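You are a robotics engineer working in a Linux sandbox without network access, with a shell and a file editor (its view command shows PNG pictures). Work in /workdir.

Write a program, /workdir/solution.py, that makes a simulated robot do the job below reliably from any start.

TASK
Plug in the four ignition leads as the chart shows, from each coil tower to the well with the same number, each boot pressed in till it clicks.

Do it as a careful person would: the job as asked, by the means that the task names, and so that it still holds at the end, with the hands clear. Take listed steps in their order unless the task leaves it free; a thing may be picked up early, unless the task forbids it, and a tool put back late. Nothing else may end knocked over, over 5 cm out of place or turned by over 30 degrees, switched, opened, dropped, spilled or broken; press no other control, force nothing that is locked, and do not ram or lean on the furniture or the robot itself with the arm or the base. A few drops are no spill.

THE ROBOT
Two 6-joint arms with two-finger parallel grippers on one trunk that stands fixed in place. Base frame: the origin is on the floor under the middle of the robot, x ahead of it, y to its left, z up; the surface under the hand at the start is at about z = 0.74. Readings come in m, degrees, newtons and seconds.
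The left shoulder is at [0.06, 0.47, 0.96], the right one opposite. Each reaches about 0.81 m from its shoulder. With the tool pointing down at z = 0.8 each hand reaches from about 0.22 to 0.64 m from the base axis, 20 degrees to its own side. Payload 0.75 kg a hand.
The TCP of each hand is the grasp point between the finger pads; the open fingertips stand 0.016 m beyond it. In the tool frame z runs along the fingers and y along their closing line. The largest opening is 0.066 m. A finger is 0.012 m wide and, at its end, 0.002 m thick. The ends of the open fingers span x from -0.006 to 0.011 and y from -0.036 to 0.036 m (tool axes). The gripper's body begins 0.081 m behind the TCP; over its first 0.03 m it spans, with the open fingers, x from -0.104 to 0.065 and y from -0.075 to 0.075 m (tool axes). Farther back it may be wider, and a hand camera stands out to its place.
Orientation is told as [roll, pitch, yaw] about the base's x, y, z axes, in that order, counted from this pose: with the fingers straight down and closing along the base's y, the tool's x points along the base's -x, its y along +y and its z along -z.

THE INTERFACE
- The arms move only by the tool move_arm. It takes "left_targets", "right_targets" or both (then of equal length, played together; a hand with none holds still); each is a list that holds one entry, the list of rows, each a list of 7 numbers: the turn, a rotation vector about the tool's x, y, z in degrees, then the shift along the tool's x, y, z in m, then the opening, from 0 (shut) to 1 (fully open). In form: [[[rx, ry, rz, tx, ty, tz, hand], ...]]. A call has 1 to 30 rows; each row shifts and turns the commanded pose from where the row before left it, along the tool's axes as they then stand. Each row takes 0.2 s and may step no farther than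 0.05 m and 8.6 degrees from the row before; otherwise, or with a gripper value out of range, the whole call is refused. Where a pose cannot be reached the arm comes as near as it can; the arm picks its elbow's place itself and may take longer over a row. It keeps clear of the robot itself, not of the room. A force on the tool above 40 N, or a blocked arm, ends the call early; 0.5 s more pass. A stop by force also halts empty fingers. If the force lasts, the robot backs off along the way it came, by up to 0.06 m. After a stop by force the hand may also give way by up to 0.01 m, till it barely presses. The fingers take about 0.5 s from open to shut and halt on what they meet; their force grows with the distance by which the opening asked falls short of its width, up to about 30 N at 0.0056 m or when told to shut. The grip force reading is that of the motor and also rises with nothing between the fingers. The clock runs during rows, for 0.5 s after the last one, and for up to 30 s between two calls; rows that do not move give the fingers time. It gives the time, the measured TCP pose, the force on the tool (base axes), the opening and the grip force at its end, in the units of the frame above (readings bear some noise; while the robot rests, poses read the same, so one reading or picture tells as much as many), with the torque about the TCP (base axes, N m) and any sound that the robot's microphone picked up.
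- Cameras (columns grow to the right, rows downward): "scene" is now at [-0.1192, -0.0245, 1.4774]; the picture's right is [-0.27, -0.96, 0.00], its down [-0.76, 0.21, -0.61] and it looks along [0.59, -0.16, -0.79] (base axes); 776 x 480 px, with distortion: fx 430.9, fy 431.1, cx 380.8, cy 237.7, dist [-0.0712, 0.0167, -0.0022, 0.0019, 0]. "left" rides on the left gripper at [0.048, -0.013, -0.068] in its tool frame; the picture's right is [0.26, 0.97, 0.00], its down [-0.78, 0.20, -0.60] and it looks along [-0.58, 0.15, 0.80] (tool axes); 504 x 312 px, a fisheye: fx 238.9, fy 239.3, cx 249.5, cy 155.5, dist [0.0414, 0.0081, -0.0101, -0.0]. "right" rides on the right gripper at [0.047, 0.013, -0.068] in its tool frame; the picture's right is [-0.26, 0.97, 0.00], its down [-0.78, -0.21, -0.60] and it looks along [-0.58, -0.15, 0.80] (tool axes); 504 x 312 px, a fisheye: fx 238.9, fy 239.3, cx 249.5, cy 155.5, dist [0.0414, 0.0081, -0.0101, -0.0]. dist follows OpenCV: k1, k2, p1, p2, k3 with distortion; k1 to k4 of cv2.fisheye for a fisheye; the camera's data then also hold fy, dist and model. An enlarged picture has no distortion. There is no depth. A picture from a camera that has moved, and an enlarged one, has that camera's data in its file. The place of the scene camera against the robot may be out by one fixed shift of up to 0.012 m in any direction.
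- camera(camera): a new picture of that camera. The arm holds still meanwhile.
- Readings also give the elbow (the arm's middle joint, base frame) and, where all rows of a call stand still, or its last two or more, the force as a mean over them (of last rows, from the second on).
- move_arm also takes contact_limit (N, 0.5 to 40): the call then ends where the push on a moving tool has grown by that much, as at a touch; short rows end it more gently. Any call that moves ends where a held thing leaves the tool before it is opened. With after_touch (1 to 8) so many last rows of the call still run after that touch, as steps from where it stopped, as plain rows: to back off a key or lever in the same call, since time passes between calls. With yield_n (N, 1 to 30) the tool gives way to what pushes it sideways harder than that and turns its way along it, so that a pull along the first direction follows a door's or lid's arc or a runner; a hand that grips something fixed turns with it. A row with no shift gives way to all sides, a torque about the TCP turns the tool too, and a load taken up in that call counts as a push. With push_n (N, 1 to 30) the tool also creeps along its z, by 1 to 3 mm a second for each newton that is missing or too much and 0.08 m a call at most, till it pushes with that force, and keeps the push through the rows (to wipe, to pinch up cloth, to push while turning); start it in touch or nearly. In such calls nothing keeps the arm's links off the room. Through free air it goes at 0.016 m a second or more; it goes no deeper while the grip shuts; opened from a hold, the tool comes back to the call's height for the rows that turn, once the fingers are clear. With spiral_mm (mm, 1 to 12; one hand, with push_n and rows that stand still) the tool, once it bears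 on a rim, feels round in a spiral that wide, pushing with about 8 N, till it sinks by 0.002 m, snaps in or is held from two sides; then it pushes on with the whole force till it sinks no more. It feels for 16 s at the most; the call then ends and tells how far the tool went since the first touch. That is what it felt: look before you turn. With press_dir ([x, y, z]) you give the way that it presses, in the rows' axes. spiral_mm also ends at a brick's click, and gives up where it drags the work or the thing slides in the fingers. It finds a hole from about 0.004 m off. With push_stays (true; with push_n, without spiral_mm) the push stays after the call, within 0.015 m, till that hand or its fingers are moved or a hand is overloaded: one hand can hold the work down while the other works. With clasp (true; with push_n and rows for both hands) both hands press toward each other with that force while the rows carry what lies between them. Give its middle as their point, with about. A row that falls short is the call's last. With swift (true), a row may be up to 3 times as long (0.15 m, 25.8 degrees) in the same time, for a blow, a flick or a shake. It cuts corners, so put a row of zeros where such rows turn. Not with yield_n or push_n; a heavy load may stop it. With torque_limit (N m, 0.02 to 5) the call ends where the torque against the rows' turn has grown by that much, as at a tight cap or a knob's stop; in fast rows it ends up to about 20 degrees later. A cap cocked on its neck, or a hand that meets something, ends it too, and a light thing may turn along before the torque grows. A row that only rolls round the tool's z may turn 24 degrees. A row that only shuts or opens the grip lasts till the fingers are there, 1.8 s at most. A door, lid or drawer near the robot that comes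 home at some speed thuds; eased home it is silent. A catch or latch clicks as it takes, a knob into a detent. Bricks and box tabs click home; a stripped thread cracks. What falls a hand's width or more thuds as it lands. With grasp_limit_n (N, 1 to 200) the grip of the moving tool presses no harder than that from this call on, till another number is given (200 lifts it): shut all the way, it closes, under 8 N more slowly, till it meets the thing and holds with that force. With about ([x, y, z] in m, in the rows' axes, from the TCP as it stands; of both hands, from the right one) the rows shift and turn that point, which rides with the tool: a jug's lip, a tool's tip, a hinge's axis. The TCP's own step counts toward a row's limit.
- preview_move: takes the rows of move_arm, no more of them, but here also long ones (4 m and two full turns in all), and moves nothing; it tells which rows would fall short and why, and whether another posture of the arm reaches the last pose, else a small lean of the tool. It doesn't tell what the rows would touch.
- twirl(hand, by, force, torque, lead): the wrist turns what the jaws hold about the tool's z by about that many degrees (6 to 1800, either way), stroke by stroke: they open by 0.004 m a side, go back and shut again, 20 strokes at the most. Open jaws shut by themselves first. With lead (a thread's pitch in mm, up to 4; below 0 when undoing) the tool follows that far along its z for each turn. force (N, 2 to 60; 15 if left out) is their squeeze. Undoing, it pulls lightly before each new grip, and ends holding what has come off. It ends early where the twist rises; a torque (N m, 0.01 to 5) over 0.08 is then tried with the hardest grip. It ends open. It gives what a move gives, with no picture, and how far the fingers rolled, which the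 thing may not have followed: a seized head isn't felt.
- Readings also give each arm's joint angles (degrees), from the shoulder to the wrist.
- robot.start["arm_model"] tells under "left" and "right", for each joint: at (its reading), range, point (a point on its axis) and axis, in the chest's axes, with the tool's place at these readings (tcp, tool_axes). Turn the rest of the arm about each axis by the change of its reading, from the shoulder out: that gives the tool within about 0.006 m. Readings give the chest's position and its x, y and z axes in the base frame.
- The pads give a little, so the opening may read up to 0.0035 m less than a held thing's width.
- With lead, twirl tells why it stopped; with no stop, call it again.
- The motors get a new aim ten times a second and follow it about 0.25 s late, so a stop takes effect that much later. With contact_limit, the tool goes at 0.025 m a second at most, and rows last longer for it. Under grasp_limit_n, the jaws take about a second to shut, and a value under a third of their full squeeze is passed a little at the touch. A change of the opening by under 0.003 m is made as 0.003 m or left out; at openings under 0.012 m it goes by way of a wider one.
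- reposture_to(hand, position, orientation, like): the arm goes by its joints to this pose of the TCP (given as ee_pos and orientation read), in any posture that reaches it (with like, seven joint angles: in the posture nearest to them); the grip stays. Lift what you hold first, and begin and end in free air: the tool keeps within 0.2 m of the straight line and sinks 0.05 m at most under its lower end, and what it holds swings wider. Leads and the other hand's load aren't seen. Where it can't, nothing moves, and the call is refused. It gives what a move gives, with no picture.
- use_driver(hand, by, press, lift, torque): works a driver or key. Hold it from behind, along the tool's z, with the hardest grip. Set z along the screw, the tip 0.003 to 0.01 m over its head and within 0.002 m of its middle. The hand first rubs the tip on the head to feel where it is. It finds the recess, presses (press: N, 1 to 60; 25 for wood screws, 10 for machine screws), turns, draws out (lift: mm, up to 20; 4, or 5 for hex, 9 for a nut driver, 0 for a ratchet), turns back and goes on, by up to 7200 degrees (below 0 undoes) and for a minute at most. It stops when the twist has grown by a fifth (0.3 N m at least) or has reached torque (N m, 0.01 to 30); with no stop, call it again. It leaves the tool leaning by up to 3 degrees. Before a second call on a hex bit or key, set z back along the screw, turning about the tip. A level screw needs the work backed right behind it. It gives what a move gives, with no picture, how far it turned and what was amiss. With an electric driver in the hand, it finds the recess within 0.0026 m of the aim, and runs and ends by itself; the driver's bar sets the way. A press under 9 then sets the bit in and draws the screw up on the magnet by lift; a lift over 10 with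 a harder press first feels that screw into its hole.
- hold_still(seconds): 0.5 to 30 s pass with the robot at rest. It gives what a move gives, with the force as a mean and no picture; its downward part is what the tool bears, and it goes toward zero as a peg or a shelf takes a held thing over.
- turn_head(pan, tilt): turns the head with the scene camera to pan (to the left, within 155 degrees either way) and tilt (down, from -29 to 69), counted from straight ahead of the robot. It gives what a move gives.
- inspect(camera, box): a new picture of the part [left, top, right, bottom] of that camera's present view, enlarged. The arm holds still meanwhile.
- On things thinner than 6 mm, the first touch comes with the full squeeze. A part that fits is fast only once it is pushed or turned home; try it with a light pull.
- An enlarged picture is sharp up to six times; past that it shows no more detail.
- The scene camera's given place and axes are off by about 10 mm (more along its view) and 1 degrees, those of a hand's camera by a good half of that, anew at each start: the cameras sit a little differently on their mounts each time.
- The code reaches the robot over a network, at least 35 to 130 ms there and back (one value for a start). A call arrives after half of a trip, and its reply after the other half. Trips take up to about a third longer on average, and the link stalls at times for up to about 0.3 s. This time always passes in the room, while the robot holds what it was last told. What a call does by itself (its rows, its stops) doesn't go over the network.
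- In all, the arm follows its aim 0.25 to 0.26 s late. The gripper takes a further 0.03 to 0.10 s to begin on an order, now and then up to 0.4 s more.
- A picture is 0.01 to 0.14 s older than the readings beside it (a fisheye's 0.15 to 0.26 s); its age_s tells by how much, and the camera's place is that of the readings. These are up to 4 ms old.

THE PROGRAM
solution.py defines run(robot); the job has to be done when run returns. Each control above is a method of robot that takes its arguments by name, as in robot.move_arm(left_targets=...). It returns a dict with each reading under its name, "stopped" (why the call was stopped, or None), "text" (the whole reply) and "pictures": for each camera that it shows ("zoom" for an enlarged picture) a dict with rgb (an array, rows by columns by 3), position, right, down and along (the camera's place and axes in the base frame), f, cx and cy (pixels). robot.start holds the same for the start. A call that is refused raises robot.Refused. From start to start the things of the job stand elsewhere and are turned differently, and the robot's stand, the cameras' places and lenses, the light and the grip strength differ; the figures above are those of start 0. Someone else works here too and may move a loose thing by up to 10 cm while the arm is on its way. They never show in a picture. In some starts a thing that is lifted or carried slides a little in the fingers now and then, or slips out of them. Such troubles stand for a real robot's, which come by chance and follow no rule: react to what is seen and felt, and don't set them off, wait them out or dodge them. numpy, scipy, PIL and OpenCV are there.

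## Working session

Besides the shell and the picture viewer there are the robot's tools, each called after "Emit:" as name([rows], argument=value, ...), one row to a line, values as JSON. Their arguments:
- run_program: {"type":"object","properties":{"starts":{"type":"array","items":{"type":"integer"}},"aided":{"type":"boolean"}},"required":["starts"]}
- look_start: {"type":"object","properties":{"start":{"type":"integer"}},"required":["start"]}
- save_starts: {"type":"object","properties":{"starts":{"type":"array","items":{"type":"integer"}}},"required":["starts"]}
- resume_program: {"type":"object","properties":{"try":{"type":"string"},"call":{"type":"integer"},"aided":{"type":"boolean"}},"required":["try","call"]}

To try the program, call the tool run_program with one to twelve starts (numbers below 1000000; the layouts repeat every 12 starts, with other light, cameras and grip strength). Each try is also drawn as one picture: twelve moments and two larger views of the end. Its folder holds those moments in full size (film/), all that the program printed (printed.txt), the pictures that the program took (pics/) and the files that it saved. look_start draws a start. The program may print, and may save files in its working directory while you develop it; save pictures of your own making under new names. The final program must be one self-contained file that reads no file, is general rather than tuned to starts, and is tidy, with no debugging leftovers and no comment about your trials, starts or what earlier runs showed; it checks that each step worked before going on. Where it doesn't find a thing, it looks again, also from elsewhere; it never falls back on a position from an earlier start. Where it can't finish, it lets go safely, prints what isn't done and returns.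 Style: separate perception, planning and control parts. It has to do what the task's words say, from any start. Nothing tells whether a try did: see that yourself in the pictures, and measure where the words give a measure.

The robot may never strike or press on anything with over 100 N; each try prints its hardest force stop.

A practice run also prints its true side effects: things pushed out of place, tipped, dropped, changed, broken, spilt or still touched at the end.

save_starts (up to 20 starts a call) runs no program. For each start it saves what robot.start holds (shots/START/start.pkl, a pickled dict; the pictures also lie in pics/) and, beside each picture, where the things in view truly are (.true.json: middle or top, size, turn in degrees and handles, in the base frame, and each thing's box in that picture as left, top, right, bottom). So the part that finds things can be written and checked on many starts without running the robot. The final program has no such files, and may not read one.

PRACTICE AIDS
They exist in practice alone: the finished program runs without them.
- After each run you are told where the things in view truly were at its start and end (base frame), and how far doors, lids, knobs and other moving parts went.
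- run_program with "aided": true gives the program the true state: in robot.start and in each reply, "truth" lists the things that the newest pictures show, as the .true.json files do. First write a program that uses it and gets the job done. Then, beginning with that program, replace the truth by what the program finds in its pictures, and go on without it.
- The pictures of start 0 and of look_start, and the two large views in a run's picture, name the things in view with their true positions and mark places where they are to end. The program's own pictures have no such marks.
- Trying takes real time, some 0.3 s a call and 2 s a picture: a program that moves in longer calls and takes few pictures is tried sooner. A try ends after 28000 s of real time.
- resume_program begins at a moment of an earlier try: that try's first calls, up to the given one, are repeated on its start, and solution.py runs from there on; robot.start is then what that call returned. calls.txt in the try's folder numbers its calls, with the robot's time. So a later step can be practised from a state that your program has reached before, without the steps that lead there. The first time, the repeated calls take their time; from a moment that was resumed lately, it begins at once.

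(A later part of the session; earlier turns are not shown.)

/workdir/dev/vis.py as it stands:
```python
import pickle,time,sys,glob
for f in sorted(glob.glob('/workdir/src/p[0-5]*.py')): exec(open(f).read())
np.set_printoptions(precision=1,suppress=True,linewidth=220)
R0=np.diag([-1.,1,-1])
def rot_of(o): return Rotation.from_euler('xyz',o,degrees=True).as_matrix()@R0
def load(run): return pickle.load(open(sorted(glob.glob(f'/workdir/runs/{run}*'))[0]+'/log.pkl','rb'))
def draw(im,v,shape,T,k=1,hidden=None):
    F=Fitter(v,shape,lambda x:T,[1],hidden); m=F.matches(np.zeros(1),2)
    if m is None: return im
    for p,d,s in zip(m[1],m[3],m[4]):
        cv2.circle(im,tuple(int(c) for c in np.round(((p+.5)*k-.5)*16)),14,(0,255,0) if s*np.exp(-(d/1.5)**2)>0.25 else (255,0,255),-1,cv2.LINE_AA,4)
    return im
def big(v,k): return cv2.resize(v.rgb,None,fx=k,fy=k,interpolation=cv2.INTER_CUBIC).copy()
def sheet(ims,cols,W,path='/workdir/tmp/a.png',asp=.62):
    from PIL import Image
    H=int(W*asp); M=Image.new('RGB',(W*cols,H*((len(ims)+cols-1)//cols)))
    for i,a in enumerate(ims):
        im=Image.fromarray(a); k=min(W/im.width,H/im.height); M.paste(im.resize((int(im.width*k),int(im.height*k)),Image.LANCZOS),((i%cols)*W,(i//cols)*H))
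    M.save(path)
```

Emit:
run_program(starts=[100,101,102,103,104,105,106,107,108,109,110,111])

```text
start 100: the program ran to its end; ended at 861 s after 581 calls; force stops 0; side effects: none; picture: runs/026_start100/film.png
truly, at the start (base frame, m): ignition lead middle [0.529, 0.307, 0.745]; long plug boot middle [0.582, 0.193, 0.75], turned 13.0 degrees; short coil boot middle [0.537, 0.19, 0.749], turned 23.0 degrees; ignition lead middle [0.45, 0.212, 0.745]; long plug boot middle [0.418, 0.09, 0.75], turned -26.0 degrees; short coil boot middle [0.382, 0.116, 0.749], turned -17.0 degrees; ignition lead middle [0.379, -0.267, 0.745]; long plug boot middle [0.393, -0.142, 0.75], turned 3.0 degrees; short coil boot middle [0.35, -0.153, 0.749], turned 12.0 degrees; ignition lead middle [0.525, -0.444, 0.745]; long plug boot middle [0.594, -0.339, 0.75], turned -24.0 degrees; short coil boot middle [0.55, -0.33, 0.749], turned -15.0 degrees
truly, at the end (base frame, m): ignition lead middle [0.533, -0.092, 0.931]; long plug boot middle [0.563, -0.155, 0.818], turned 137.0 degrees; short coil boot middle [0.497, -0.026, 0.818], turned 97.0 degrees; ignition lead middle [0.51, -0.079, 0.928]; long plug boot middle [0.563, -0.085, 0.817], turned 141.0 degrees; short coil boot middle [0.453, -0.074, 0.818], turned 93.0 degrees; ignition lead middle [0.535, -0.047, 0.933]; long plug boot middle [0.563, -0.015, 0.817], turned 32.0 degrees; short coil boot middle [0.497, -0.074, 0.818], turned 55.0 degrees; ignition lead middle [0.507, 0.014, 0.932]; long plug boot middle [0.563, 0.055, 0.817], turned 34.0 degrees; short coil boot middle [0.453, -0.026, 0.818], turned 1.0 degrees
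all four leads are plugged in
plugged 8

start 101: the program ran to its end; ended at 900 s after 640 calls; force stops 0; side effects: none; picture: runs/026_start101/film.png
truly, at the start (base frame, m): ignition lead middle [0.428, 0.252, 0.748]; long plug boot middle [0.516, 0.156, 0.75], turned 31.0 degrees; short coil boot middle [0.449, 0.135, 0.749], turned 5.0 degrees; ignition lead middle [0.405, 0.15, 0.751]; long plug boot middle [0.372, 0.035, 0.753], turned -39.0 degrees; short coil boot middle [0.342, 0.054, 0.749], turned -32.0 degrees; ignition lead middle [0.277, -0.354, 0.744]; long plug boot middle [0.364, -0.262, 0.75], turned -33.0 degrees; short coil boot middle [0.322, -0.245, 0.749], turned -34.0 degrees; ignition lead middle [0.662, -0.443, 0.745]; long plug boot middle [0.619, -0.325, 0.75], turned 29.0 degrees; short coil boot middle [0.585, -0.355, 0.749], turned 38.0 degrees; ignition chart middle [0.778, -0.023, 0.873], turned -82.0 degrees
truly, at the end (base frame, m): ignition lead middle [0.485, -0.139, 0.932]; long plug boot middle [0.513, -0.205, 0.817], turned 151.0 degrees; short coil boot middle [0.447, -0.076, 0.818], turned 152.0 degrees; ignition lead middle [0.456, -0.132, 0.935]; long plug boot middle [0.513, -0.135, 0.817], turned -127.0 degrees; short coil boot middle [0.403, -0.124, 0.818], turned -99.0 degrees; ignition lead middle [0.489, -0.081, 0.929]; long plug boot middle [0.513, -0.065, 0.817], turned 31.0 degrees; short coil boot middle [0.447, -0.123, 0.818], turned 79.0 degrees; ignition lead middle [0.459, -0.035, 0.932]; long plug boot middle [0.513, 0.005, 0.817], turned 30.0 degrees; short coil boot middle [0.403, -0.076, 0.818], turned 0.0 degrees
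all four leads are plugged in
plugged 8

start 102: the program ran to its end; ended at 1026 s after 716 calls; force stops 0; side effects: none; picture: runs/026_start102/film.png
truly, at the start (base frame, m): ignition lead middle [0.549, 0.305, 0.745]; long plug boot middle [0.587, 0.185, 0.75], turned 6.0 degrees; short coil boot middle [0.543, 0.188, 0.749], turned 16.0 degrees; ignition lead middle [0.417, 0.215, 0.745]; long plug boot middle [0.427, 0.089, 0.75], turned -7.0 degrees; short coil boot middle [0.384, 0.102, 0.749], turned 3.0 degrees; ignition lead middle [0.317, -0.33, 0.745]; long plug boot middle [0.36, -0.211, 0.75], turned -11.0 degrees; short coil boot middle [0.315, -0.212, 0.749], turned -2.0 degrees; ignition lead middle [0.549, -0.439, 0.745]; long plug boot middle [0.501, -0.322, 0.75], turned 31.0 degrees; short coil boot middle [0.469, -0.353, 0.749], turned 40.0 degrees
truly, at the end (base frame, m): ignition lead middle [0.484, -0.092, 0.93]; long plug boot middle [0.513, -0.155, 0.817], turned 149.0 degrees; short coil boot middle [0.447, -0.026, 0.818], turned 90.0 degrees; ignition lead middle [0.461, -0.08, 0.929]; long plug boot middle [0.513, -0.085, 0.818], turned 149.0 degrees; short coil boot middle [0.403, -0.074, 0.818], turned 104.0 degrees; ignition lead middle [0.486, -0.047, 0.933]; long plug boot middle [0.513, -0.015, 0.817], turned 34.0 degrees; short coil boot middle [0.447, -0.074, 0.818], turned 64.0 degrees; ignition lead middle [0.458, 0.014, 0.932]; long plug boot middle [0.513, 0.055, 0.817], turned 33.0 degrees; short coil boot middle [0.403, -0.026, 0.818], turned 6.0 degrees
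all four leads are plugged in
plugged 8

start 103: the program ran to its end; ended at 817 s after 570 calls; force stops 0; side effects: none; picture: runs/026_start103/film.png
truly, at the start (base frame, m): ignition lead middle [0.537, 0.345, 0.745]; long plug boot middle [0.516, 0.221, 0.75], turned -22.0 degrees; short coil boot middle [0.477, 0.244, 0.749], turned -12.0 degrees; ignition lead middle [0.358, 0.242, 0.745]; long plug boot middle [0.394, 0.121, 0.75], turned 5.0 degrees; short coil boot middle [0.349, 0.124, 0.749], turned 14.0 degrees; ignition lead middle [0.44, -0.313, 0.745]; long plug boot middle [0.421, -0.189, 0.75], turned 17.0 degrees; short coil boot middle [0.382, -0.211, 0.749], turned 27.0 degrees; ignition lead middle [0.583, -0.318, 0.745]; long plug boot middle [0.652, -0.212, 0.75], turned -24.0 degrees; short coil boot middle [0.608, -0.203, 0.749], turned -15.0 degrees; ignition chart middle [0.704, 0.108, 0.873], turned -87.0 degrees
truly, at the end (base frame, m): ignition lead middle [0.484, -0.034, 0.932]; long plug boot middle [0.513, -0.105, 0.817], turned 146.0 degrees; short coil boot middle [0.447, 0.024, 0.818], turned 114.0 degrees; ignition lead middle [0.461, -0.029, 0.929]; long plug boot middle [0.513, -0.035, 0.817], turned 145.0 degrees; short coil boot middle [0.403, -0.024, 0.818], turned 110.0 degrees; ignition lead middle [0.486, -0.014, 0.928]; long plug boot middle [0.513, 0.035, 0.817], turned 36.0 degrees; short coil boot middle [0.448, -0.024, 0.818], turned 64.0 degrees; ignition lead middle [0.459, 0.064, 0.932]; long plug boot middle [0.513, 0.105, 0.817], turned 34.0 degrees; short coil boot middle [0.403, 0.024, 0.818], turned 2.0 degrees
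all four leads are plugged in
plugged 8

start 104: the program ran to its end; ended at 986 s after 710 calls; force stops 0; side effects: none; picture: runs/026_start104/film.png
truly, at the start (base frame, m): ignition lead middle [0.533, 0.424, 0.745]; long plug boot middle [0.599, 0.317, 0.75], turned 20.0 degrees; short coil boot middle [0.555, 0.309, 0.749], turned 29.0 degrees; ignition lead middle [0.391, 0.333, 0.745]; long plug boot middle [0.438, 0.216, 0.75], turned 10.0 degrees; short coil boot middle [0.393, 0.215, 0.749], turned 20.0 degrees; ignition lead middle [0.413, -0.215, 0.745]; long plug boot middle [0.434, -0.091, 0.75], turned -1.0 degrees; short coil boot middle [0.39, -0.1, 0.749], turned 9.0 degrees; ignition lead middle [0.533, -0.354, 0.745]; long plug boot middle [0.559, -0.231, 0.75], turned -3.0 degrees; short coil boot middle [0.515, -0.238, 0.749], turned 6.0 degrees
truly, at the end (base frame, m): ignition lead middle [0.533, 0.015, 0.931]; long plug boot middle [0.563, -0.055, 0.817], turned 129.0 degrees; short coil boot middle [0.497, 0.074, 0.818], turned 99.0 degrees; ignition lead middle [0.511, 0.02, 0.929]; long plug boot middle [0.563, 0.015, 0.817], turned 144.0 degrees; short coil boot middle [0.454, 0.026, 0.818], turned 117.0 degrees; ignition lead middle [0.54, 0.036, 0.927]; long plug boot middle [0.563, 0.085, 0.817], turned 40.0 degrees; short coil boot middle [0.497, 0.026, 0.818], turned 77.0 degrees; ignition lead middle [0.509, 0.114, 0.932]; long plug boot middle [0.563, 0.155, 0.817], turned 41.0 degrees; short coil boot middle [0.453, 0.074, 0.818], turned 18.0 degrees
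all four leads are plugged in
plugged 8

start 105: the program ran to its end; ended at 1059 s after 778 calls; force stops 0; side effects: none; picture: runs/026_start105/film.png
truly, at the start (base frame, m): ignition lead middle [0.511, 0.388, 0.745]; long plug boot middle [0.55, 0.268, 0.75], turned 6.0 degrees; short coil boot middle [0.505, 0.27, 0.749], turned 16.0 degrees; ignition lead middle [0.406, 0.285, 0.745]; long plug boot middle [0.387, 0.161, 0.75], turned -21.0 degrees; short coil boot middle [0.348, 0.183, 0.749], turned -11.0 degrees; ignition lead middle [0.351, -0.299, 0.745]; long plug boot middle [0.406, -0.185, 0.75], turned -17.0 degrees; short coil boot middle [0.362, -0.182, 0.749], turned -8.0 degrees; ignition lead middle [0.527, -0.385, 0.745]; long plug boot middle [0.508, -0.26, 0.75], turned 17.0 degrees; short coil boot middle [0.47, -0.283, 0.749], turned 27.0 degrees; ignition chart middle [0.775, -0.043, 0.873], turned -109.0 degrees
truly, at the end (base frame, m): ignition lead middle [0.486, -0.034, 0.931]; long plug boot middle [0.513, -0.105, 0.817], turned 140.0 degrees; short coil boot middle [0.447, 0.024, 0.818], turned 96.0 degrees; ignition lead middle [0.461, -0.029, 0.928]; long plug boot middle [0.513, -0.035, 0.817], turned 141.0 degrees; short coil boot middle [0.404, -0.024, 0.818], turned 100.0 degrees; ignition lead middle [0.49, -0.015, 0.928]; long plug boot middle [0.513, 0.035, 0.817], turned 35.0 degrees; short coil boot middle [0.447, -0.024, 0.818], turned 68.0 degrees; ignition lead middle [0.457, 0.065, 0.932]; long plug boot middle [0.513, 0.105, 0.818], turned 39.0 degrees; short coil boot middle [0.403, 0.024, 0.818], turned 1.0 degrees
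all four leads are plugged in
plugged 8

start 106: the program ran to its end; ended at 905 s after 619 calls; force stops 0; side effects: none; picture: runs/026_start106/film.png
truly, at the start (base frame, m): ignition lead middle [0.617, 0.411, 0.745]; long plug boot middle [0.618, 0.286, 0.75], turned -11.0 degrees; short coil boot middle [0.576, 0.301, 0.749], turned -2.0 degrees; ignition lead middle [0.436, 0.317, 0.745]; long plug boot middle [0.458, 0.193, 0.75], turned -2.0 degrees; short coil boot middle [0.414, 0.202, 0.749], turned 8.0 degrees; ignition lead middle [0.432, -0.229, 0.745]; long plug boot middle [0.474, -0.11, 0.75], turned -10.0 degrees; short coil boot middle [0.429, -0.111, 0.749], turned -1.0 degrees; ignition lead middle [0.509, -0.341, 0.745]; long plug boot middle [0.561, -0.226, 0.75], turned -16.0 degrees; short coil boot middle [0.516, -0.224, 0.749], turned -6.0 degrees
truly, at the end (base frame, m): ignition lead middle [0.535, 0.01, 0.931]; long plug boot middle [0.563, -0.055, 0.817], turned 142.0 degrees; short coil boot middle [0.497, 0.074, 0.818], turned 106.0 degrees; ignition lead middle [0.51, 0.02, 0.928]; long plug boot middle [0.563, 0.015, 0.817], turned 133.0 degrees; short coil boot middle [0.453, 0.026, 0.818], turned 108.0 degrees; ignition lead middle [0.535, 0.053, 0.932]; long plug boot middle [0.563, 0.085, 0.817], turned 30.0 degrees; short coil boot middle [0.497, 0.026, 0.818], turned 86.0 degrees; ignition lead middle [0.509, 0.114, 0.933]; long plug boot middle [0.563, 0.155, 0.817], turned 23.0 degrees; short coil boot middle [0.453, 0.074, 0.818], turned 2.0 degrees
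all four leads are plugged in
plugged 8

start 107: the program ran to its end; ended at 1417 s after 1041 calls; force stops 0; side effects: none; picture: runs/026_start107/film.png
truly, at the start (base frame, m): ignition lead middle [0.582, 0.423, 0.745]; long plug boot middle [0.594, 0.298, 0.75], turned -6.0 degrees; short coil boot middle [0.551, 0.31, 0.749], turned 3.0 degrees; ignition lead middle [0.419, 0.321, 0.745]; long plug boot middle [0.457, 0.201, 0.75], turned 6.0 degrees; short coil boot middle [0.413, 0.204, 0.749], turned 16.0 degrees; ignition lead middle [0.402, -0.22, 0.745]; long plug boot middle [0.422, -0.096, 0.75], turned 0.0 degrees; short coil boot middle [0.378, -0.105, 0.749], turned 9.0 degrees; ignition lead middle [0.527, -0.312, 0.745]; long plug boot middle [0.561, -0.191, 0.75], turned -7.0 degrees; short coil boot middle [0.516, -0.195, 0.749], turned 2.0 degrees
truly, at the end (base frame, m): ignition lead middle [0.537, 0.017, 0.931]; long plug boot middle [0.563, -0.055, 0.817], turned 145.0 degrees; short coil boot middle [0.497, 0.074, 0.818], turned 120.0 degrees; ignition lead middle [0.509, 0.019, 0.927]; long plug boot middle [0.563, 0.015, 0.817], turned 117.0 degrees; short coil boot middle [0.454, 0.026, 0.818], turned 95.0 degrees; ignition lead middle [0.54, 0.036, 0.929]; long plug boot middle [0.563, 0.085, 0.817], turned 30.0 degrees; short coil boot middle [0.497, 0.026, 0.818], turned 66.0 degrees; ignition lead middle [0.508, 0.114, 0.932]; long plug boot middle [0.563, 0.155, 0.817], turned 29.0 degrees; short coil boot middle [0.453, 0.074, 0.818], turned 4.0 degrees
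lead for well 3: the black boot has slid in the fingers
all four leads are plugged in
plugged 8

start 108: the program ran to its end; ended at 813 s after 549 calls; force stops 0; side effects: none; picture: runs/026_start108/film.png
truly, at the start (base frame, m): ignition lead middle [0.587, 0.286, 0.745]; long plug boot middle [0.568, 0.162, 0.75], turned -21.0 degrees; short coil boot middle [0.529, 0.185, 0.749], turned -11.0 degrees; ignition lead middle [0.419, 0.201, 0.745]; long plug boot middle [0.478, 0.09, 0.75], turned 16.0 degrees; short coil boot middle [0.433, 0.085, 0.749], turned 26.0 degrees; ignition lead middle [0.338, -0.379, 0.745]; long plug boot middle [0.403, -0.272, 0.75], turned -22.0 degrees; short coil boot middle [0.359, -0.264, 0.749], turned -20.0 degrees; ignition lead middle [0.56, -0.444, 0.745]; long plug boot middle [0.568, -0.319, 0.75], turned 5.0 degrees; short coil boot middle [0.526, -0.332, 0.749], turned 14.0 degrees
truly, at the end (base frame, m): ignition lead middle [0.533, -0.134, 0.932]; long plug boot middle [0.563, -0.205, 0.817], turned 145.0 degrees; short coil boot middle [0.497, -0.076, 0.818], turned 116.0 degrees; ignition lead middle [0.51, -0.129, 0.929]; long plug boot middle [0.563, -0.135, 0.817], turned 146.0 degrees; short coil boot middle [0.453, -0.124, 0.818], turned 111.0 degrees; ignition lead middle [0.535, -0.112, 0.928]; long plug boot middle [0.563, -0.065, 0.817], turned 40.0 degrees; short coil boot middle [0.497, -0.124, 0.818], turned 80.0 degrees; ignition lead middle [0.509, -0.036, 0.933]; long plug boot middle [0.563, 0.005, 0.817], turned 29.0 degrees; short coil boot middle [0.453, -0.076, 0.818], turned 0.0 degrees
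all four leads are plugged in
plugged 8

start 109: the program ran to its end; ended at 811 s after 567 calls; force stops 0; side effects: none; picture: runs/026_start109/film.png
truly, at the start (base frame, m): ignition lead middle [0.579, 0.314, 0.745]; long plug boot middle [0.581, 0.188, 0.75], turned -11.0 degrees; short coil boot middle [0.539, 0.203, 0.749], turned -1.0 degrees; ignition lead middle [0.454, 0.27, 0.745]; long plug boot middle [0.439, 0.145, 0.75], turned -18.0 degrees; short coil boot middle [0.4, 0.166, 0.749], turned -9.0 degrees; ignition lead middle [0.386, -0.367, 0.745]; long plug boot middle [0.434, -0.251, 0.75], turned -13.0 degrees; short coil boot middle [0.389, -0.25, 0.749], turned -4.0 degrees; ignition lead middle [0.524, -0.449, 0.745]; long plug boot middle [0.563, -0.33, 0.75], turned -9.0 degrees; short coil boot middle [0.518, -0.332, 0.749], turned 0.0 degrees; ignition chart middle [0.748, -0.008, 0.873], turned -98.0 degrees
truly, at the end (base frame, m): ignition lead middle [0.484, -0.092, 0.931]; long plug boot middle [0.513, -0.155, 0.817], turned 139.0 degrees; short coil boot middle [0.447, -0.026, 0.818], turned 105.0 degrees; ignition lead middle [0.461, -0.077, 0.927]; long plug boot middle [0.513, -0.085, 0.817], turned 144.0 degrees; short coil boot middle [0.403, -0.074, 0.818], turned 82.0 degrees; ignition lead middle [0.485, -0.047, 0.933]; long plug boot middle [0.513, -0.015, 0.817], turned 32.0 degrees; short coil boot middle [0.447, -0.074, 0.818], turned 73.0 degrees; ignition lead middle [0.458, 0.014, 0.932]; long plug boot middle [0.513, 0.055, 0.817], turned 40.0 degrees; short coil boot middle [0.403, -0.026, 0.818], turned 18.0 degrees
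all four leads are plugged in
plugged 8

start 110: the program ran to its end; ended at 813 s after 549 calls; force stops 1, the hardest at 42 N; side effects: none; picture: runs/026_start110/film.png
truly, at the start (base frame, m): ignition lead middle [0.586, 0.287, 0.745]; long plug boot middle [0.628, 0.168, 0.75], turned 8.0 degrees; short coil boot middle [0.583, 0.169, 0.749], turned 17.0 degrees; ignition lead middle [0.449, 0.186, 0.745]; long plug boot middle [0.435, 0.061, 0.75], turned -18.0 degrees; short coil boot middle [0.395, 0.082, 0.749], turned -9.0 degrees; ignition lead middle [0.415, -0.38, 0.745]; long plug boot middle [0.446, -0.258, 0.75], turned -6.0 degrees; short coil boot middle [0.402, -0.263, 0.749], turned 4.0 degrees; ignition lead middle [0.603, -0.488, 0.745]; long plug boot middle [0.606, -0.362, 0.75], turned 7.0 degrees; short coil boot middle [0.564, -0.377, 0.749], turned 17.0 degrees
truly, at the end (base frame, m): ignition lead middle [0.533, -0.142, 0.93]; long plug boot middle [0.563, -0.205, 0.817], turned 134.0 degrees; short coil boot middle [0.497, -0.076, 0.818], turned 98.0 degrees; ignition lead middle [0.511, -0.129, 0.929]; long plug boot middle [0.563, -0.135, 0.817], turned 147.0 degrees; short coil boot middle [0.453, -0.124, 0.818], turned 108.0 degrees; ignition lead middle [0.534, -0.097, 0.933]; long plug boot middle [0.563, -0.065, 0.818], turned 37.0 degrees; short coil boot middle [0.497, -0.124, 0.818], turned 68.0 degrees; ignition lead middle [0.508, -0.036, 0.932]; long plug boot middle [0.563, 0.005, 0.817], turned 35.0 degrees; short coil boot middle [0.453, -0.076, 0.818], turned 17.0 degrees
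all four leads are plugged in
plugged 8

start 111: the program ran to its end; ended at 777 s after 523 calls; force stops 0; side effects: none; picture: runs/026_start111/film.png
truly, at the start (base frame, m): ignition lead middle [0.591, 0.379, 0.745]; long plug boot middle [0.571, 0.255, 0.75], turned -21.0 degrees; short coil boot middle [0.532, 0.277, 0.749], turned -11.0 degrees; ignition lead middle [0.421, 0.29, 0.745]; long plug boot middle [0.395, 0.167, 0.75], turned -24.0 degrees; short coil boot middle [0.357, 0.191, 0.749], turned -14.0 degrees; ignition lead middle [0.448, -0.3, 0.745]; long plug boot middle [0.433, -0.173, 0.75], turned 27.0 degrees; short coil boot middle [0.398, -0.201, 0.749], turned 54.0 degrees; ignition lead middle [0.509, -0.371, 0.745]; long plug boot middle [0.529, -0.246, 0.75], turned -1.0 degrees; short coil boot middle [0.485, -0.255, 0.749], turned 169.0 degrees; ignition chart middle [0.722, -0.098, 0.873], turned -103.0 degrees
truly, at the end (base frame, m): ignition lead middle [0.484, -0.041, 0.931]; long plug boot middle [0.513, -0.105, 0.817], turned 143.0 degrees; short coil boot middle [0.447, 0.024, 0.818], turned 112.0 degrees; ignition lead middle [0.46, -0.03, 0.928]; long plug boot middle [0.513, -0.035, 0.817], turned 139.0 degrees; short coil boot middle [0.403, -0.024, 0.818], turned 99.0 degrees; ignition lead middle [0.497, -0.017, 0.925]; long plug boot middle [0.513, 0.035, 0.817], turned 52.0 degrees; short coil boot middle [0.448, -0.024, 0.818], turned 88.0 degrees; ignition lead middle [0.46, 0.064, 0.932]; long plug boot middle [0.513, 0.105, 0.817], turned 35.0 degrees; short coil boot middle [0.404, 0.024, 0.818], turned 16.0 degrees
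all four leads are plugged in
plugged 8
```

```bash
cd /workdir && rm -rf src_026 && cp -r src src_026 && python3 dev/sum.py 026 | cut -c1-170
```

```text
== 026_start100 [581] END t 860.5
  W2 [48+50] hold -8 0 -2 sup 77,73,74 lu1 25mm/14N 31mm/21N*
  T2 [103+34] hold -4 -0 1 sup 66,38,59,56 lu1 15mm/24N*
  W3 [179+39] hold -1 1 -4 sup 72,70,74 lu1 31mm/25N*
  T3 [223+48] hold -6 1 1 sup 68,67,63 lu1 15mm/25N*
  W4 [317+53] hold -5 1 -5 sup 67,68,68 lu1 26mm/23N 30mm/15N*
  T4 [375+53] hold -11 -2 1 sup 66,63,62,61 lu1 15mm/15N*
  W1 [473+46] hold 0 -1 -4 sup 68,65,60 lu1 31mm/21N*
  T1 [524+50] hold -7 -3 1 sup 67,65,60,63 lu1 15mm/30N*
== 026_start101 [640] END t 899.6
  W2 [44+43] hold 0 -0 -2 sup 66,70,69 lu1 33mm/33N*
  T2 [92+39] hold -2 3 3 sup 66,61,53 lu1 15mm/23N*
  W3 [175+96] hold -1 -3 -2 sup 67,74,73,72 lu2 -1mm/17N 27mm/25N 30mm/12N*
  T3 [276+63] hold -8 -7 6 sup 64,52,49,49 lu1 11mm/21N 16mm/25N*
  [348] move_arm ['left hand out of reach, approached as far as the arm can: row 27 (row 27: the arm is stretched; short by 0.008 m and 2.
  W4 [398+67] hold -3 -1 -2 sup 64,60,60,61 lu1 25mm/22N 32mm/13N*
  T4 [470+27] hold -5 2 -1 sup 67,55,58 lu1 16mm/16N*
  W1 [540+47] hold -1 0 -3 sup 62,61,57 lu1 32mm/29N*
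  T1 [592+41] hold -9 1 5 sup 63,57,59 lu1 15mm/11N*
== 026_start102 [716] END t 1026.3
  W2 [45+45] hold -2 -0 -2 sup 72,67,68 lu1 31mm/28N*
  T2 [95+33] hold -5 0 1 sup 67,59,55 lu1 16mm/24N*
  W3 [174+57] hold -1 -4 -1 sup 69,69,65 lu1 27mm/24N 32mm/19N*
  [236] move_arm ["right hand out of reach, approached as far as the arm can: row 11 (row 11: the arm can't take that pose from this postu
  T3 [237+48] hold -4 -2 2 sup 63,56,53 lu1 15mm/22N*
  W4 [329+37] hold -4 3 -2 sup 67,61,61 lu1 33mm/22N*
  T4 [371+33] hold -18 -2 3 sup 59,54,48,47 lu1 16mm/17N*
  W1 [450+136] hold -2 -4 -1 sup 60,56,56,54 lu2 -1mm/18N 28mm/33N 33mm/20N*
  T1 [591+118] hold -17 -0 2 sup 63,61,63,61,62,62 lu3 0mm/18N 0mm/18N 16mm/26N*
== 026_start103 [570] END t 817.4
  W2 [47+58] hold 2 -4 -4 sup 65,68,69 lu1 26mm/15N 32mm/17N*
  T2 [110+50] hold -2 -2 3 sup 65,57,51,61,52 lu1 15mm/17N*
  W3 [205+42] hold -1 -2 -1 sup 64,67,67 lu1 31mm/27N*
  [252] move_arm ["right hand out of reach, approached as far as the arm can: row 10 (row 10: the arm can't take that pose from this postu
  T3 [253+34] hold 2 -1 4 sup 63,59,54 lu1 16mm/33N*
  W4 [329+37] hold -1 -2 -1 sup 64,65,61 lu1 32mm/20N*
  T4 [371+37] hold -2 -3 4 sup 63,55,59 lu1 16mm/32N*
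  W1 [452+60] hold 2 -3 -3 sup 61,57,55 lu1 30mm/18N 32mm/19N*
  T1 [517+46] hold -1 -5 3 sup 64,61,60,58 lu1 15mm/33N*
== 026_start104 [710] END t 986.0
  W2 [46+36] hold -1 1 -3 sup 68,74,72 lu1 31mm/25N*
  T2 [87+133] hold -2 -2 3 sup 66,61,57,56,56 lu3 -1mm/18N 0mm/17N 15mm/24N*
  W3 [264+43] hold -1 -2 -3 sup 72,66,68 lu1 32mm/22N*
  T3 [312+49] hold -3 -3 3 sup 64,59,61 lu1 14mm/16N*
  W4 [407+64] hold -1 -1 -2 sup 66,56,61,66 lu1 32mm/27N*
  [476] move_arm ["right hand out of reach, approached as far as the arm can: row 10 (row 10: the arm can't take that pose from this postu
  T4 [477+44] hold -1 -1 3 sup 64,62,56 lu1 16mm/28N*
  W1 [562+83] hold 1 -2 2 sup 62,60,57,61 lu2 0mm/19N 33mm/21N*
  T1 [650+53] hold -2 -0 4 sup 66,61,61,61 lu1 16mm/34N*
== 026_start105 [778] END t 1058.9
  W2 [45+48] hold -1 1 -4 sup 61,60,67 lu1 32mm/32N*
  T2 [98+33] hold -4 -4 2 sup 65,53,55 lu1 17mm/25N*
  W3 [172+51] hold -2 -0 -1 sup 66,64,69 lu1 31mm/33N*
  T3 [228+145] hold -2 2 -1 sup 60,61,61,62,61 lu3 0mm/17N 0mm/17N 16mm/16N*
  W4 [419+40] hold -3 1 -2 sup 63,60,61 lu1 31mm/25N*
  T4 [464+38] hold -5 -0 1 sup 57,52,53 lu1 15mm/23N*
  W1 [545+179] hold 2 -2 -5 sup 56,52,52,55,55,55 lu4 10mm/19N 0mm/18N -1mm/19N 31mm/24N*
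  T1 [729+42] hold -10 -2 0 sup 65,60,58 lu1 15mm/21N*
== 026_start106 [619] END t 904.9
  W2 [47+86] hold 2 -2 -4 sup 69,69,71,69 lu2 0mm/18N 30mm/26N*
  T2 [138+42] hold -15 -2 2 sup 67,55,49,49 lu1 15mm/20N*
  W3 [223+47] hold -1 2 -3 sup 69,69,67 lu1 34mm/32N*
  T3 [275+53] hold -2 0 3 sup 60,54,55,56 lu1 15mm/25N*
  W4 [371+53] hold -2 3 -3 sup 66,66,63 lu1 34mm/24N*
  T4 [429+50] hold -3 -0 3 sup 57,54,54,60 lu1 16mm/30N*
  W1 [520+42] hold 0 -1 -3 sup 60,56,58 lu1 31mm/26N*
  T1 [567+45] hold -7 -1 2 sup 60,58,56 lu1 15mm/24N*
== 026_start107 [1041] END t 1416.6
  W2 [45+39] hold -1 -1 -2 sup 70,69,71 lu1 32mm/27N*
  [89] move_arm ["left hand out of reach, approached as far as the arm can: row 10 (row 10: the arm can't take that pose from this postur
  T2 [90+52] hold -3 -2 2 sup 61,50,50,52 lu1 15mm/24N*
  W3 [183+250] hold -7 0 -0 sup 61,69,65,73,68,68,64,65,63,59,61 lu6 -1mm/17N -1mm/18N -2mm/17N -1mm/19N 0mm/18N
  [445] SETBACK the black boot has slid in the fingers
  W3 [470+248] hold 16 -1 -8 sup 60,70,66,68,66,66,65,63,61 lu5 -1mm/19N 0mm/18N -2mm/18N -3mm/16N 32mm/26N*
  T3 [723+50] hold -8 -1 -0 sup 64,60,61 lu1 15mm/18N*
  W4 [817+43] hold -2 1 -3 sup 56,58,55 lu1 32mm/24N*
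  T4 [865+46] hold -2 -1 2 sup 61,59,58 lu1 16mm/29N*
  W1 [953+41] hold -0 0 -2 sup 58,56,57 lu1 31mm/18N*
  T1 [999+35] hold -3 -2 3 sup 55,51,52 lu1 16mm/31N*
== 026_start108 [549] END t 813.1
  W2 [55+65] hold -12 2 -4 sup 73,71,67 lu1 22mm/33N 32mm/33N*
  T2 [125+32] hold -4 -1 3 sup 61,54,51 lu1 16mm/31N*
  W3 [201+49] hold -1 0 -4 sup 65,71,71 lu1 32mm/25N*
  T3 [255+34] hold -2 -3 2 sup 64,57,55 lu1 16mm/23N*
  W4 [332+46] hold -1 1 -3 sup 62,62,60 lu1 32mm/22N*
  T4 [383+36] hold -7 -5 2 sup 58,53,48,48 lu1 15mm/22N*
  W1 [462+45] hold 3 -2 2 sup 61,56,56 lu1 32mm/20N*
  T1 [512+30] hold -4 -1 3 sup 62,54,54 lu1 15mm/13N*
== 026_start109 [567] END t 810.9
  W2 [45+47] hold -0 -0 -3 sup 72,69,70 lu1 33mm/32N*
  T2 [97+39] hold -6 -5 2 sup 65,59,53 lu1 16mm/28N*
  W3 [181+44] hold -0 -1 -2 sup 70,71,70 lu1 32mm/30N*
  T3 [230+45] hold -10 2 2 sup 65,64,58 lu1 17mm/32N*
  W4 [317+40] hold -1 -0 -2 sup 65,64,65 lu1 32mm/24N*
  T4 [362+56] hold -7 -2 1 sup 62,57,60 lu1 16mm/20N*
  W1 [462+44] hold -2 1 -3 sup 64,59,54 lu1 32mm/25N*
  T1 [511+49] hold -5 -2 3 sup 64,61,59,57 lu1 16mm/29N*
== 026_start110 [549] END t 813.0
  W2 [44+57] hold -1 -1 -1 sup 71,69,73 lu1 36mm/38N 37mm/18N*
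  [85] move_arm ['stopped in row 2 (left hand): the force on the tool passed its limit at 42 N (the readings are from after the stop); th
  T2 [106+35] hold -9 -4 2 sup 62,51,49,49 lu1 17mm/23N*
  W3 [182+38] hold -1 2 -3 sup 65,71,67 lu1 34mm/24N*
  T3 [225+38] hold -2 -2 2 sup 63,56,57 lu1 17mm/27N*
  W4 [308+45] hold -1 -1 -2 sup 64,64,59 lu1 32mm/15N*
  T4 [358+47] hold 0 2 2 sup 62,59,57 lu1 18mm/30N*
  W1 [449+53] hold -1 -1 -3 sup 64,59,59 lu1 33mm/30N*
  T1 [507+35] hold -10 -4 2 sup 60,57,54 lu1 16mm/20N*
== 026_start111 [523] END t 777.3
  W2 [44+51] hold 0 -4 -4 sup 68,73,72 lu1 29mm/17N 31mm/12N*
  T2 [100+32] hold -3 -5 3 sup 71,65,64 lu1 15mm/17N*
  W3 [175+49] hold -2 -1 -2 sup 70,78,74 lu1 33mm/33N*
  T3 [229+32] hold -4 -4 2 sup 57,57,55 lu1 16mm/27N*
  W4 [303+47] hold -1 -2 -3 sup 65,66,62 lu1 32mm/19N*
  T4 [355+35] hold -2 -2 2 sup 63,58,59 lu1 15mm/33N*
  W1 [433+48] hold -1 -2 -0 sup 63,59,56 lu1 31mm/17N*
  T1 [486+30] hold -10 -6 2 sup 66,63,62 lu1 15mm/18N*
```

```bash
cd /workdir && awk -F'[][]' '$2>=170 && $2<=722' runs/026_start107/trace.txt | grep -v "draw_out\|line_up" | cut -c1-150 | head -120; head -8 runs/026_start107/trace.txt | cut -c1-150
```

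```text
[172]    #29 follow [407.8  15.9 913.8] [ 1.5 26.5 47.3] moved [  4.7 -16.3  -0.4] sup 0.73
[175]    #30 follow [407.3  13.  915. ] [-2.   6.  20.8] moved [-0.5 -2.8  1.2] sup 0.66
[177]    #31 follow [404.3  13.6 914.1] [ 0.4  2.4 -2. ] moved [-3.   0.6 -0.9] sup 0.61
[179] #32 held_boot sup 0.67 cost -58 [ -1.7   2.3  -2.    0.2  -0.1 -13.1]
[179]    hold [-2.   2.7 -3.9] w 0.0132 
[179] > carry well 3 tower 3 t 288.5
[180]   travel right [  43.   16.  104.  111.   32. -118.] err 17/2 left [ 40.  11.  83.  13.  66. -36.] err 8/1 3.0s
[183] #33 held_boot sup 0.56 cost -49 [-0.6  1.8 -1.8 -2.6 -0.9  0.5]
[183]    hold [-0.7  0.   0.7] w 0.0112 
[183] > plug well 3 t 297.2
[185] #34 held_boot sup 0.62 cost -56 [-0.6 -1.9  0.5 -0.1 -0.  10.1]
[185]    hold [-0.1  2.6 -3.4] w 0.0134 
[185] #34 fit_engine sup 0.61 cost -145 [ 3.8  1.9 -2.9  1.3 -0.1  6.7]
[188] #35 held_boot sup 0.68 cost -62 [ 0.3 -0.1 -0.2  0.   0.1  8.1]
[188]    hold [ 0.   2.5 -3.7] w 0.0134 
[188] #35 fit_engine sup 0.69 cost -62 [-0.3 -0.3 -0.9  8.5 -5.1 -3. ]
[192] #36 held_boot sup 0.71 cost -68 [ 0.4 -0.1  0.3 -0.2  0.1  3.6]
[192]    hold [ 0.2  2.4 -3.4] w 0.0194 
[192] #36 fit_engine sup 0.65 cost -61 [ 0.2  0.1  0.4 -3.3  1.7  0.8]
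[202] #37 held_boot sup 0.72 cost -69 [ 0.  -0.   0.1  0.  -0.2  3.1]
[202]    hold [ 0.2  2.6 -3.2] w 0.0194 
[202] #37 fit_engine sup 0.73 cost -65 [-0.1  0.1  0.   0.2  0.6 -0.5]
[241]    press well 3 -2:8 -1:15/1 -1:17/2 -1:6/1 -2:4/3 -2:-0/0 drift [0.1 0.6]
[250] #40 held_boot sup 0.72 cost -69 [-0.1 -2.4 -0.1 -0.2  0.4  5.1]
[250]    hold [ 2.6  2.  -3.4] w 0.0194 
[250] #40 fit_engine sup 0.68 cost -67 [-0.  -0.  -0.   0.4 -0.1 -0.1]
[278]    press well 3 -1:8 -1:14/1 -1:18/1 -1:10/1 -1:3/3 -1:-0/1 drift [-0.5 -1.3]
[290] #43 held_boot sup 0.72 cost -77 [ -0.  -11.3  -0.7   0.4  -0.5  -5.9]
[290]    hold [13.9  1.6 -4.6] w 0.0194 
[290] #43 fit_engine sup 0.68 cost -65 [ 0.1  0.1  0.1 -1.7  0.7 -0.1]
[298] #44 held_boot sup 0.71 cost -76 [-0.2 -0.  -0.2 -0.2 -0.1 -2.3]
[298]    hold [13.9  1.7 -4.8] w 0.0194 
[298] #44 fit_engine sup 0.64 cost -78 [ 0.1  0.6  0.8 -2.4  0.7 -0.9]
[308] #45 held_boot sup 0.70 cost -74 [ 0.2 -0.1 -0.3  0.4 -0.7 -0.8]
[308]    hold [14.   2.4 -5. ] w 0.0194 
[308] #45 fit_engine sup 0.65 cost -90 [-0.3  0.5  0.3 -1.7 -1.5 -1.2]
[335]    press well 3 -2:8 -2:12/2 -2:15/1 -2:17/2 -2:6/2 -3:1/1 -3:1/2 drift [-1.9  0.1]
[350] #48 held_boot sup 0.72 cost -80 [-0.2 -3.3 -0.2 -0.4  0.8 -7.1]
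[350]    hold [17.3  1.3 -5.3] w 0.0194 
[350] #48 fit_engine sup 0.63 cost -82 [ 0.2 -0.1 -0.3  1.3  0.6  0.3]
[359] #49 held_boot sup 0.67 cost -76 [-0.1 -0.5  0.1  0.2  0.  -9.3]
[359]    hold [17.8  1.3 -5.2] w 0.0194 
[359] #49 fit_engine sup 0.59 cost -82 [ 0.1 -0.1  0.2 -0.9 -0.3  0.9]
[376]    press well 3 -1:9 -1:12/1 -1:14/2 -1:19/4 -1:6/2 -1:2/7 -1:2/2 drift [0.4 0.2]
[388] #52 held_boot sup 0.67 cost -76 [ 0.3  0.4  0.1  0.3  0.5 -7.5]
[388]    hold [17.4  0.8 -5.2] w 0.0194 
[388] #52 fit_engine sup 0.61 cost -85 [ 0.3 -0.   0.1 -0.4  1.4  1. ]
[433]    press well 3 -0:7 -0:12/1 0:18/0 -0:6/2 -0:4/2 -1:1/0 drift [-0.2  0.2]
[445] #55 held_boot sup 0.72 cost -87 [ 0.2 -2.7 -0.3 -0.2 -0.4 -8.1]
[445]    hold [20.1  1.  -5.5] w 0.0194 POOR
[445] SETBACK the black boot has slid in the fingers
[445] > recover well 3 t 628.3
[449] #57 held_boot sup 0.53 cost -51 [ -0.6   8.   -1.1  -0.    0.3 -10.3]
[449]    hold [-8.8 -0.2 -0.5] w 0.0114 
[450] #58 held_boot sup 0.68 cost -81 [ -0.   -0.1  -0.2   0.2  -0.1 -12.3]
[450]    hold [20.2  1.1 -5.8] w 0.0194 POOR
[450] > fit_lead well 3 tower 3 t 633.5
[450] > offer left right t 633.5
[453] > take_hanging right black t 640.0
[459]    #60 follow [400.9  16.7 920.5] [ 4.  28.6 41.5] moved [  3.8 -19.9  -0. ] sup 0.71
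[462]    #61 follow [402.1  15.4 921.8] [-4.7  5.9 23.1] moved [ 1.2 -1.3  1.3] sup 0.60
[464]    #62 follow [397.7  14.7 920.2] [ 0.5  1.8 -3.3] moved [-4.4 -0.6 -1.6] sup 0.62
[466] #63 held_boot sup 0.66 cost -56 [ -1.9   1.4  -2.3   0.6   1.1 -19.5]
[466]    hold [-0.9  0.8 -5.6] w 0.0134 
[466] > carry well 3 tower 3 t 656.6
[468]   travel left [ 33.  12.  99.  75.  38. -93.] err 11/1 right [ 31.  30.  67.  56.  42. -66.] err 16/2 3.0s
[470] #64 held_boot sup 0.55 cost -50 [ 0.9 -1.5 -0.   0.1 -0.4 -2.9]
[470]    hold [-7.2  0.1 -0.5] w 0.0114 
[470] > plug well 3 t 665.0
[472] #65 held_boot sup 0.60 cost -53 [ -0.5  -1.2   0.4  -0.2  -0.3 -12.1]
[472]    hold [ 0.3  0.9 -5.2] w 0.0134 
[472] #65 fit_engine sup 0.60 cost -140 [ 3.4  2.4 -2.8  2.1 -0.5  5.2]
[475] #66 held_boot sup 0.66 cost -58 [  0.2  -0.    0.   -0.    0.2 -12.3]
[475]    hold [ 0.3  0.7 -5.2] w 0.0134 
[475] #66 fit_engine sup 0.70 cost -65 [ 0.1 -0.5 -1.2  7.2 -5.6 -1.7]
[482] #67 held_boot sup 0.67 cost -63 [ 0.6 -0.4 -0.3 -0.3  0.5 15.3]
[482]    hold [ 0.7  0.2 -5.5] w 0.0191 
[482] #67 fit_engine sup 0.66 cost -67 [ 0.1 -0.1  0.5 -3.5  2.4  1.3]
[492] #68 held_boot sup 0.68 cost -63 [-0.1 -0.3  0.2  0.2 -0.1 27.6]
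[492]    hold [ 1.   0.2 -5.3] w 0.0189 
[492] #68 fit_engine sup 0.68 cost -72 [-0.1 -0.1 -0.  -0.1  0.5 -0.6]
[530]    press well 3 -1:7 -1:13/1 -1:19/2 -1:10/1 -1:2/1 -1:2/1 drift [ 0.1 -0.7]
[545] #71 held_boot sup 0.71 cost -67 [ 0.1 -2.6 -0.7 -0.3 -0.  26.2]
[545]    hold [ 3.6 -0.  -6. ] w 0.0189 
[545] #71 fit_engine sup 0.66 cost -68 [-0.  -0.1  0.1 -0.2  0.3 -0. ]
[583]    press well 3 -1:11 -1:15/5 -1:16/2 -0:18/2 -1:9/2 -1:5/1 -1:-0/1 drift [-0.6 -1.1]
[595] #74 held_boot sup 0.73 cost -68 [ 0.9 -1.  -0.4  0.  -0.1 26.2]
[595]    hold [ 4.6 -0.  -6.4] w 0.0189 
[595] #74 fit_engine sup 0.66 cost -67 [ 0.  -0.   0.2 -1.1  1.  -0.5]
[627]    press well 3 -2:5 -2:10/1 -2:15/1 -2:18/2 -2:9/0 -2:2/3 -3:1/0 drift [-0.4  0.9]
[640] #77 held_boot sup 0.74 cost -72 [-0.4 -2.4 -0.2 -0.1 -0.1 36.3]
[640]    hold [ 7.  -0.2 -6.6] w 0.0187 
[640] #77 fit_engine sup 0.65 cost -69 [ 0.   0.   0.1 -0.3  0.2 -0.8]
[671]    press well 3 -3:7 -3:12/1 -3:16/1 -3:6/2 -3:4/1 -4:-1/0 drift [0.1 1.4]
[680] #80 held_boot sup 0.70 cost -73 [-1.4 -8.3 -1.3  0.1 -0.2 27.3]
[680]    hold [15.3 -1.2 -7.8] w 0.0187 
[680] #80 fit_engine sup 0.63 cost -75 [ 0.   0.2  0.2 -0.5 -0.6  0.1]
[686] #81 held_boot sup 0.69 cost -71 [-0.2 -0.4 -0.1  0.5 -0.3 26.8]
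[686]    hold [15.7 -1.  -7.9] w 0.0187 
[686] #81 fit_engine sup 0.61 cost -74 [ 0.   0.6  0.8 -2.1  0.9 -0. ]
[718]    press well 3 9:0 12:4/1 13:7/2 16:11/2 17:15/4 17:18/8 18:21/5 21:23/6 24:24/7 27:25/14 32:26/12* 32:19/7* 32:6/3* 32:6/4* drift [ 0.2 -2.4]
[3] #0 find_engine sup 0.48 cost -286 [43.4 48.  -0.5]
[4] #1 fit_engine sup 0.72 cost -422 [  0.   -0.1   0.1 -25.9  -3.6  24.8]
[6] #2 fit_fingers sup 0.73 cost -46 [-0.2 -0.1  0.4  3.1 -0.1  0.8]
[9] #3 fit_fingers sup 0.66 cost -39 [  0.3  -0.1  -0.6   7.5  -2.5 -13.6]
[10] > fit_lead well 2 tower 2 t 20.6
[12] > pick right grey t 23.9
[24] #7 held_boot sup 0.53 cost -45 [0.2 0.2 1.8 2.1 1.7 8.8]
[24]    hold [-0.2 -1.7  1.8] w 0.0114 
```

```bash
cd /workdir && awk -F'[][]' '$2>=40 && $2<=104' runs/026_start110/trace.txt | cut -c1-250; cat dev/t12.py
```

```text
[40] #12 held_boot sup 0.67 cost -78 [ -0.8  -1.1  -1.7   0.5  -0.5 -24.8]
[40]    hold [-0.4 -0.5 -1.7] w 0.013 
[40] > carry well 2 tower 2 t 81.6
[44] #13 held_boot sup 0.53 cost -49 [ 0.5  7.7  1.9 -1.4  1.6 13.3]
[44]    hold [-7.7 -2.7  2.3] w 0.011 
[44] > plug well 2 t 90.5
[48] #14 held_boot sup 0.72 cost -85 [ -0.2  -0.2   0.1   0.3   0.7 -12.5]
[48]    hold [-0.3 -1.2 -1.6] w 0.013 
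[48] #14 fit_engine sup 0.71 cost -136 [-1.2  0.2 -2.1 -4.8 12.1  3.6]
[51] #15 held_boot sup 0.70 cost -82 [  0.2   0.6   0.1  -0.3  -0.1 -24.2]
[51]    hold [-0.8 -1.1 -1.4] w 0.013 
[51] #15 fit_engine sup 0.69 cost -81 [-0.1 -0.4  0.4  2.3 -0.5 -0.5]
[51] > line_up well 2 t 97.5
[57] #16 held_boot sup 0.70 cost -82 [  0.2   0.1   0.1  -0.    0.1 -13.2]
[57]    hold [-0.9 -1.2 -1.4] w 0.0194 
[57] #16 fit_engine sup 0.73 cost -81 [ 0.1 -0.1 -0.1  0.1  0.7 -0.9]
[85] move_arm ['stopped in row 2 (left hand): the force on the tool passed its limit at 42 N (the readings are from after the stop); the commanded pose is now the measured one']
[87]    press well 2 5:2 10:4/1 12:8/3 13:12/4 14:15/7 15:19/6 16:21/6 16:23/9 17:24/9 18:26/12 20:31/11 21:31/11 31:29/10 35:30/12 36:38/3 35:2/7 35:4/7 34:-4/1 drift [-1.8  3.7]
[89] > grip_anew well 2 t 142.2
[101]    press well 2 35:4 35:10/3 35:13/2 35:16/3 37:18/5* 37:10/1* 37:6/2* 37:-2/2* drift [-0.9  0.4]
exec(open('/workdir/dev/vis.py').read())
import os
for run in sys.argv[1:]:
  for d in sorted(glob.glob(f'/workdir/runs/{run}*')):
    log=pickle.load(open(d+'/log.pkl','rb')); print(d[-11:])
    bl=np.array([t['centre'] for t in log[-1]['truth'] if t['name'].startswith('long') and t['tilt']<8 and t['centre'][2]<.82]); E=pose(p=[bl[:,0].mean(),(bl[:,1].max()+bl[:,1].min())/2,.74])
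    for i,e in enumerate(log):
        if e['tag']!='measure_hold': continue
        eng=[f for f in e['fits'] if f['who']=='fit_engine']; hb=[f for f in e['fits'] if f['who']=='held_boot']
        if not eng: continue
        eng=max(eng,key=lambda f:f['support']); hb=max(hb,key=lambda f:f['support']); kind={'black':BLACK,'grey':GREY}[e['holds'][e['cam']][0]]
        B=np.linalg.inv(eng['pose'])@hb['pose']; mid=kind.middle(B); tip=B[:3,3]
        sock=min(WELLS+TOWERS,key=lambda s:norm(s-tip))
        if norm(sock-tip)>.012: continue
        c=[t for t in e['truth'] if t['name'].startswith('long' if kind is BLACK else 'short')]
        t=min(c,key=lambda t:norm(apply(inverse(E),t['centre'])-mid)); tm=apply(inverse(E),t['centre'])
        R=rot_of(e['last'][e['cam']+'_orientation']); h=unit(flat(R[:,2])); F=np.array([h,np.cross(UP,h),UP])
        print(f" #{i} {e['cam'][0]} {kind.name[0]} true-est mid(h,l,z)",F@(tm-mid)*1000,'true mid',F@(tm-sock)*1000,'est tip',F@(tip-sock)*1000,'est ax',(F@unit(B[:3,2]))[:2]*57,'tilt',t['tilt'],'w',round(e['last'][e['cam']+'_gripper_width']*1000))
```

```bash
cd /workdir && python3 dev/show.py 026_start107 3 620 37 38 39 68 69 81 && cat dev/vis.py | head -30
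```

```text
import pickle,time,sys,glob
for f in sorted(glob.glob('/workdir/src/p[0-5]*.py')): exec(open(f).read())
np.set_printoptions(precision=1,suppress=True,linewidth=220)
R0=np.diag([-1.,1,-1])
def rot_of(o): return Rotation.from_euler('xyz',o,degrees=True).as_matrix()@R0
def load(run): return pickle.load(open(sorted(glob.glob(f'/workdir/runs/{run}*'))[0]+'/log.pkl','rb'))
def draw(im,v,shape,T,k=1,hidden=None):
    F=Fitter(v,shape,lambda x:T,[1],hidden); m=F.matches(np.zeros(1),2)
    if m is None: return im
    for p,d,s in zip(m[1],m[3],m[4]):
        cv2.circle(im,tuple(int(c) for c in np.round(((p+.5)*k-.5)*16)),14,(0,255,0) if s*np.exp(-(d/1.5)**2)>0.25 else (255,0,255),-1,cv2.LINE_AA,4)
    return im
def big(v,k): return cv2.resize(v.rgb,None,fx=k,fy=k,interpolation=cv2.INTER_CUBIC).copy()
def sheet(ims,cols,W,path='/workdir/tmp/a.png',asp=.62):
    from PIL import Image
    H=int(W*asp); M=Image.new('RGB',(W*cols,H*((len(ims)+cols-1)//cols)))
    for i,a in enumerate(ims):
        im=Image.fromarray(a); k=min(W/im.width,H/im.height); M.paste(im.resize((int(im.width*k),int(im.height*k)),Image.LANCZOS),((i%cols)*W,(i//cols)*H))
    M.save(path)
```

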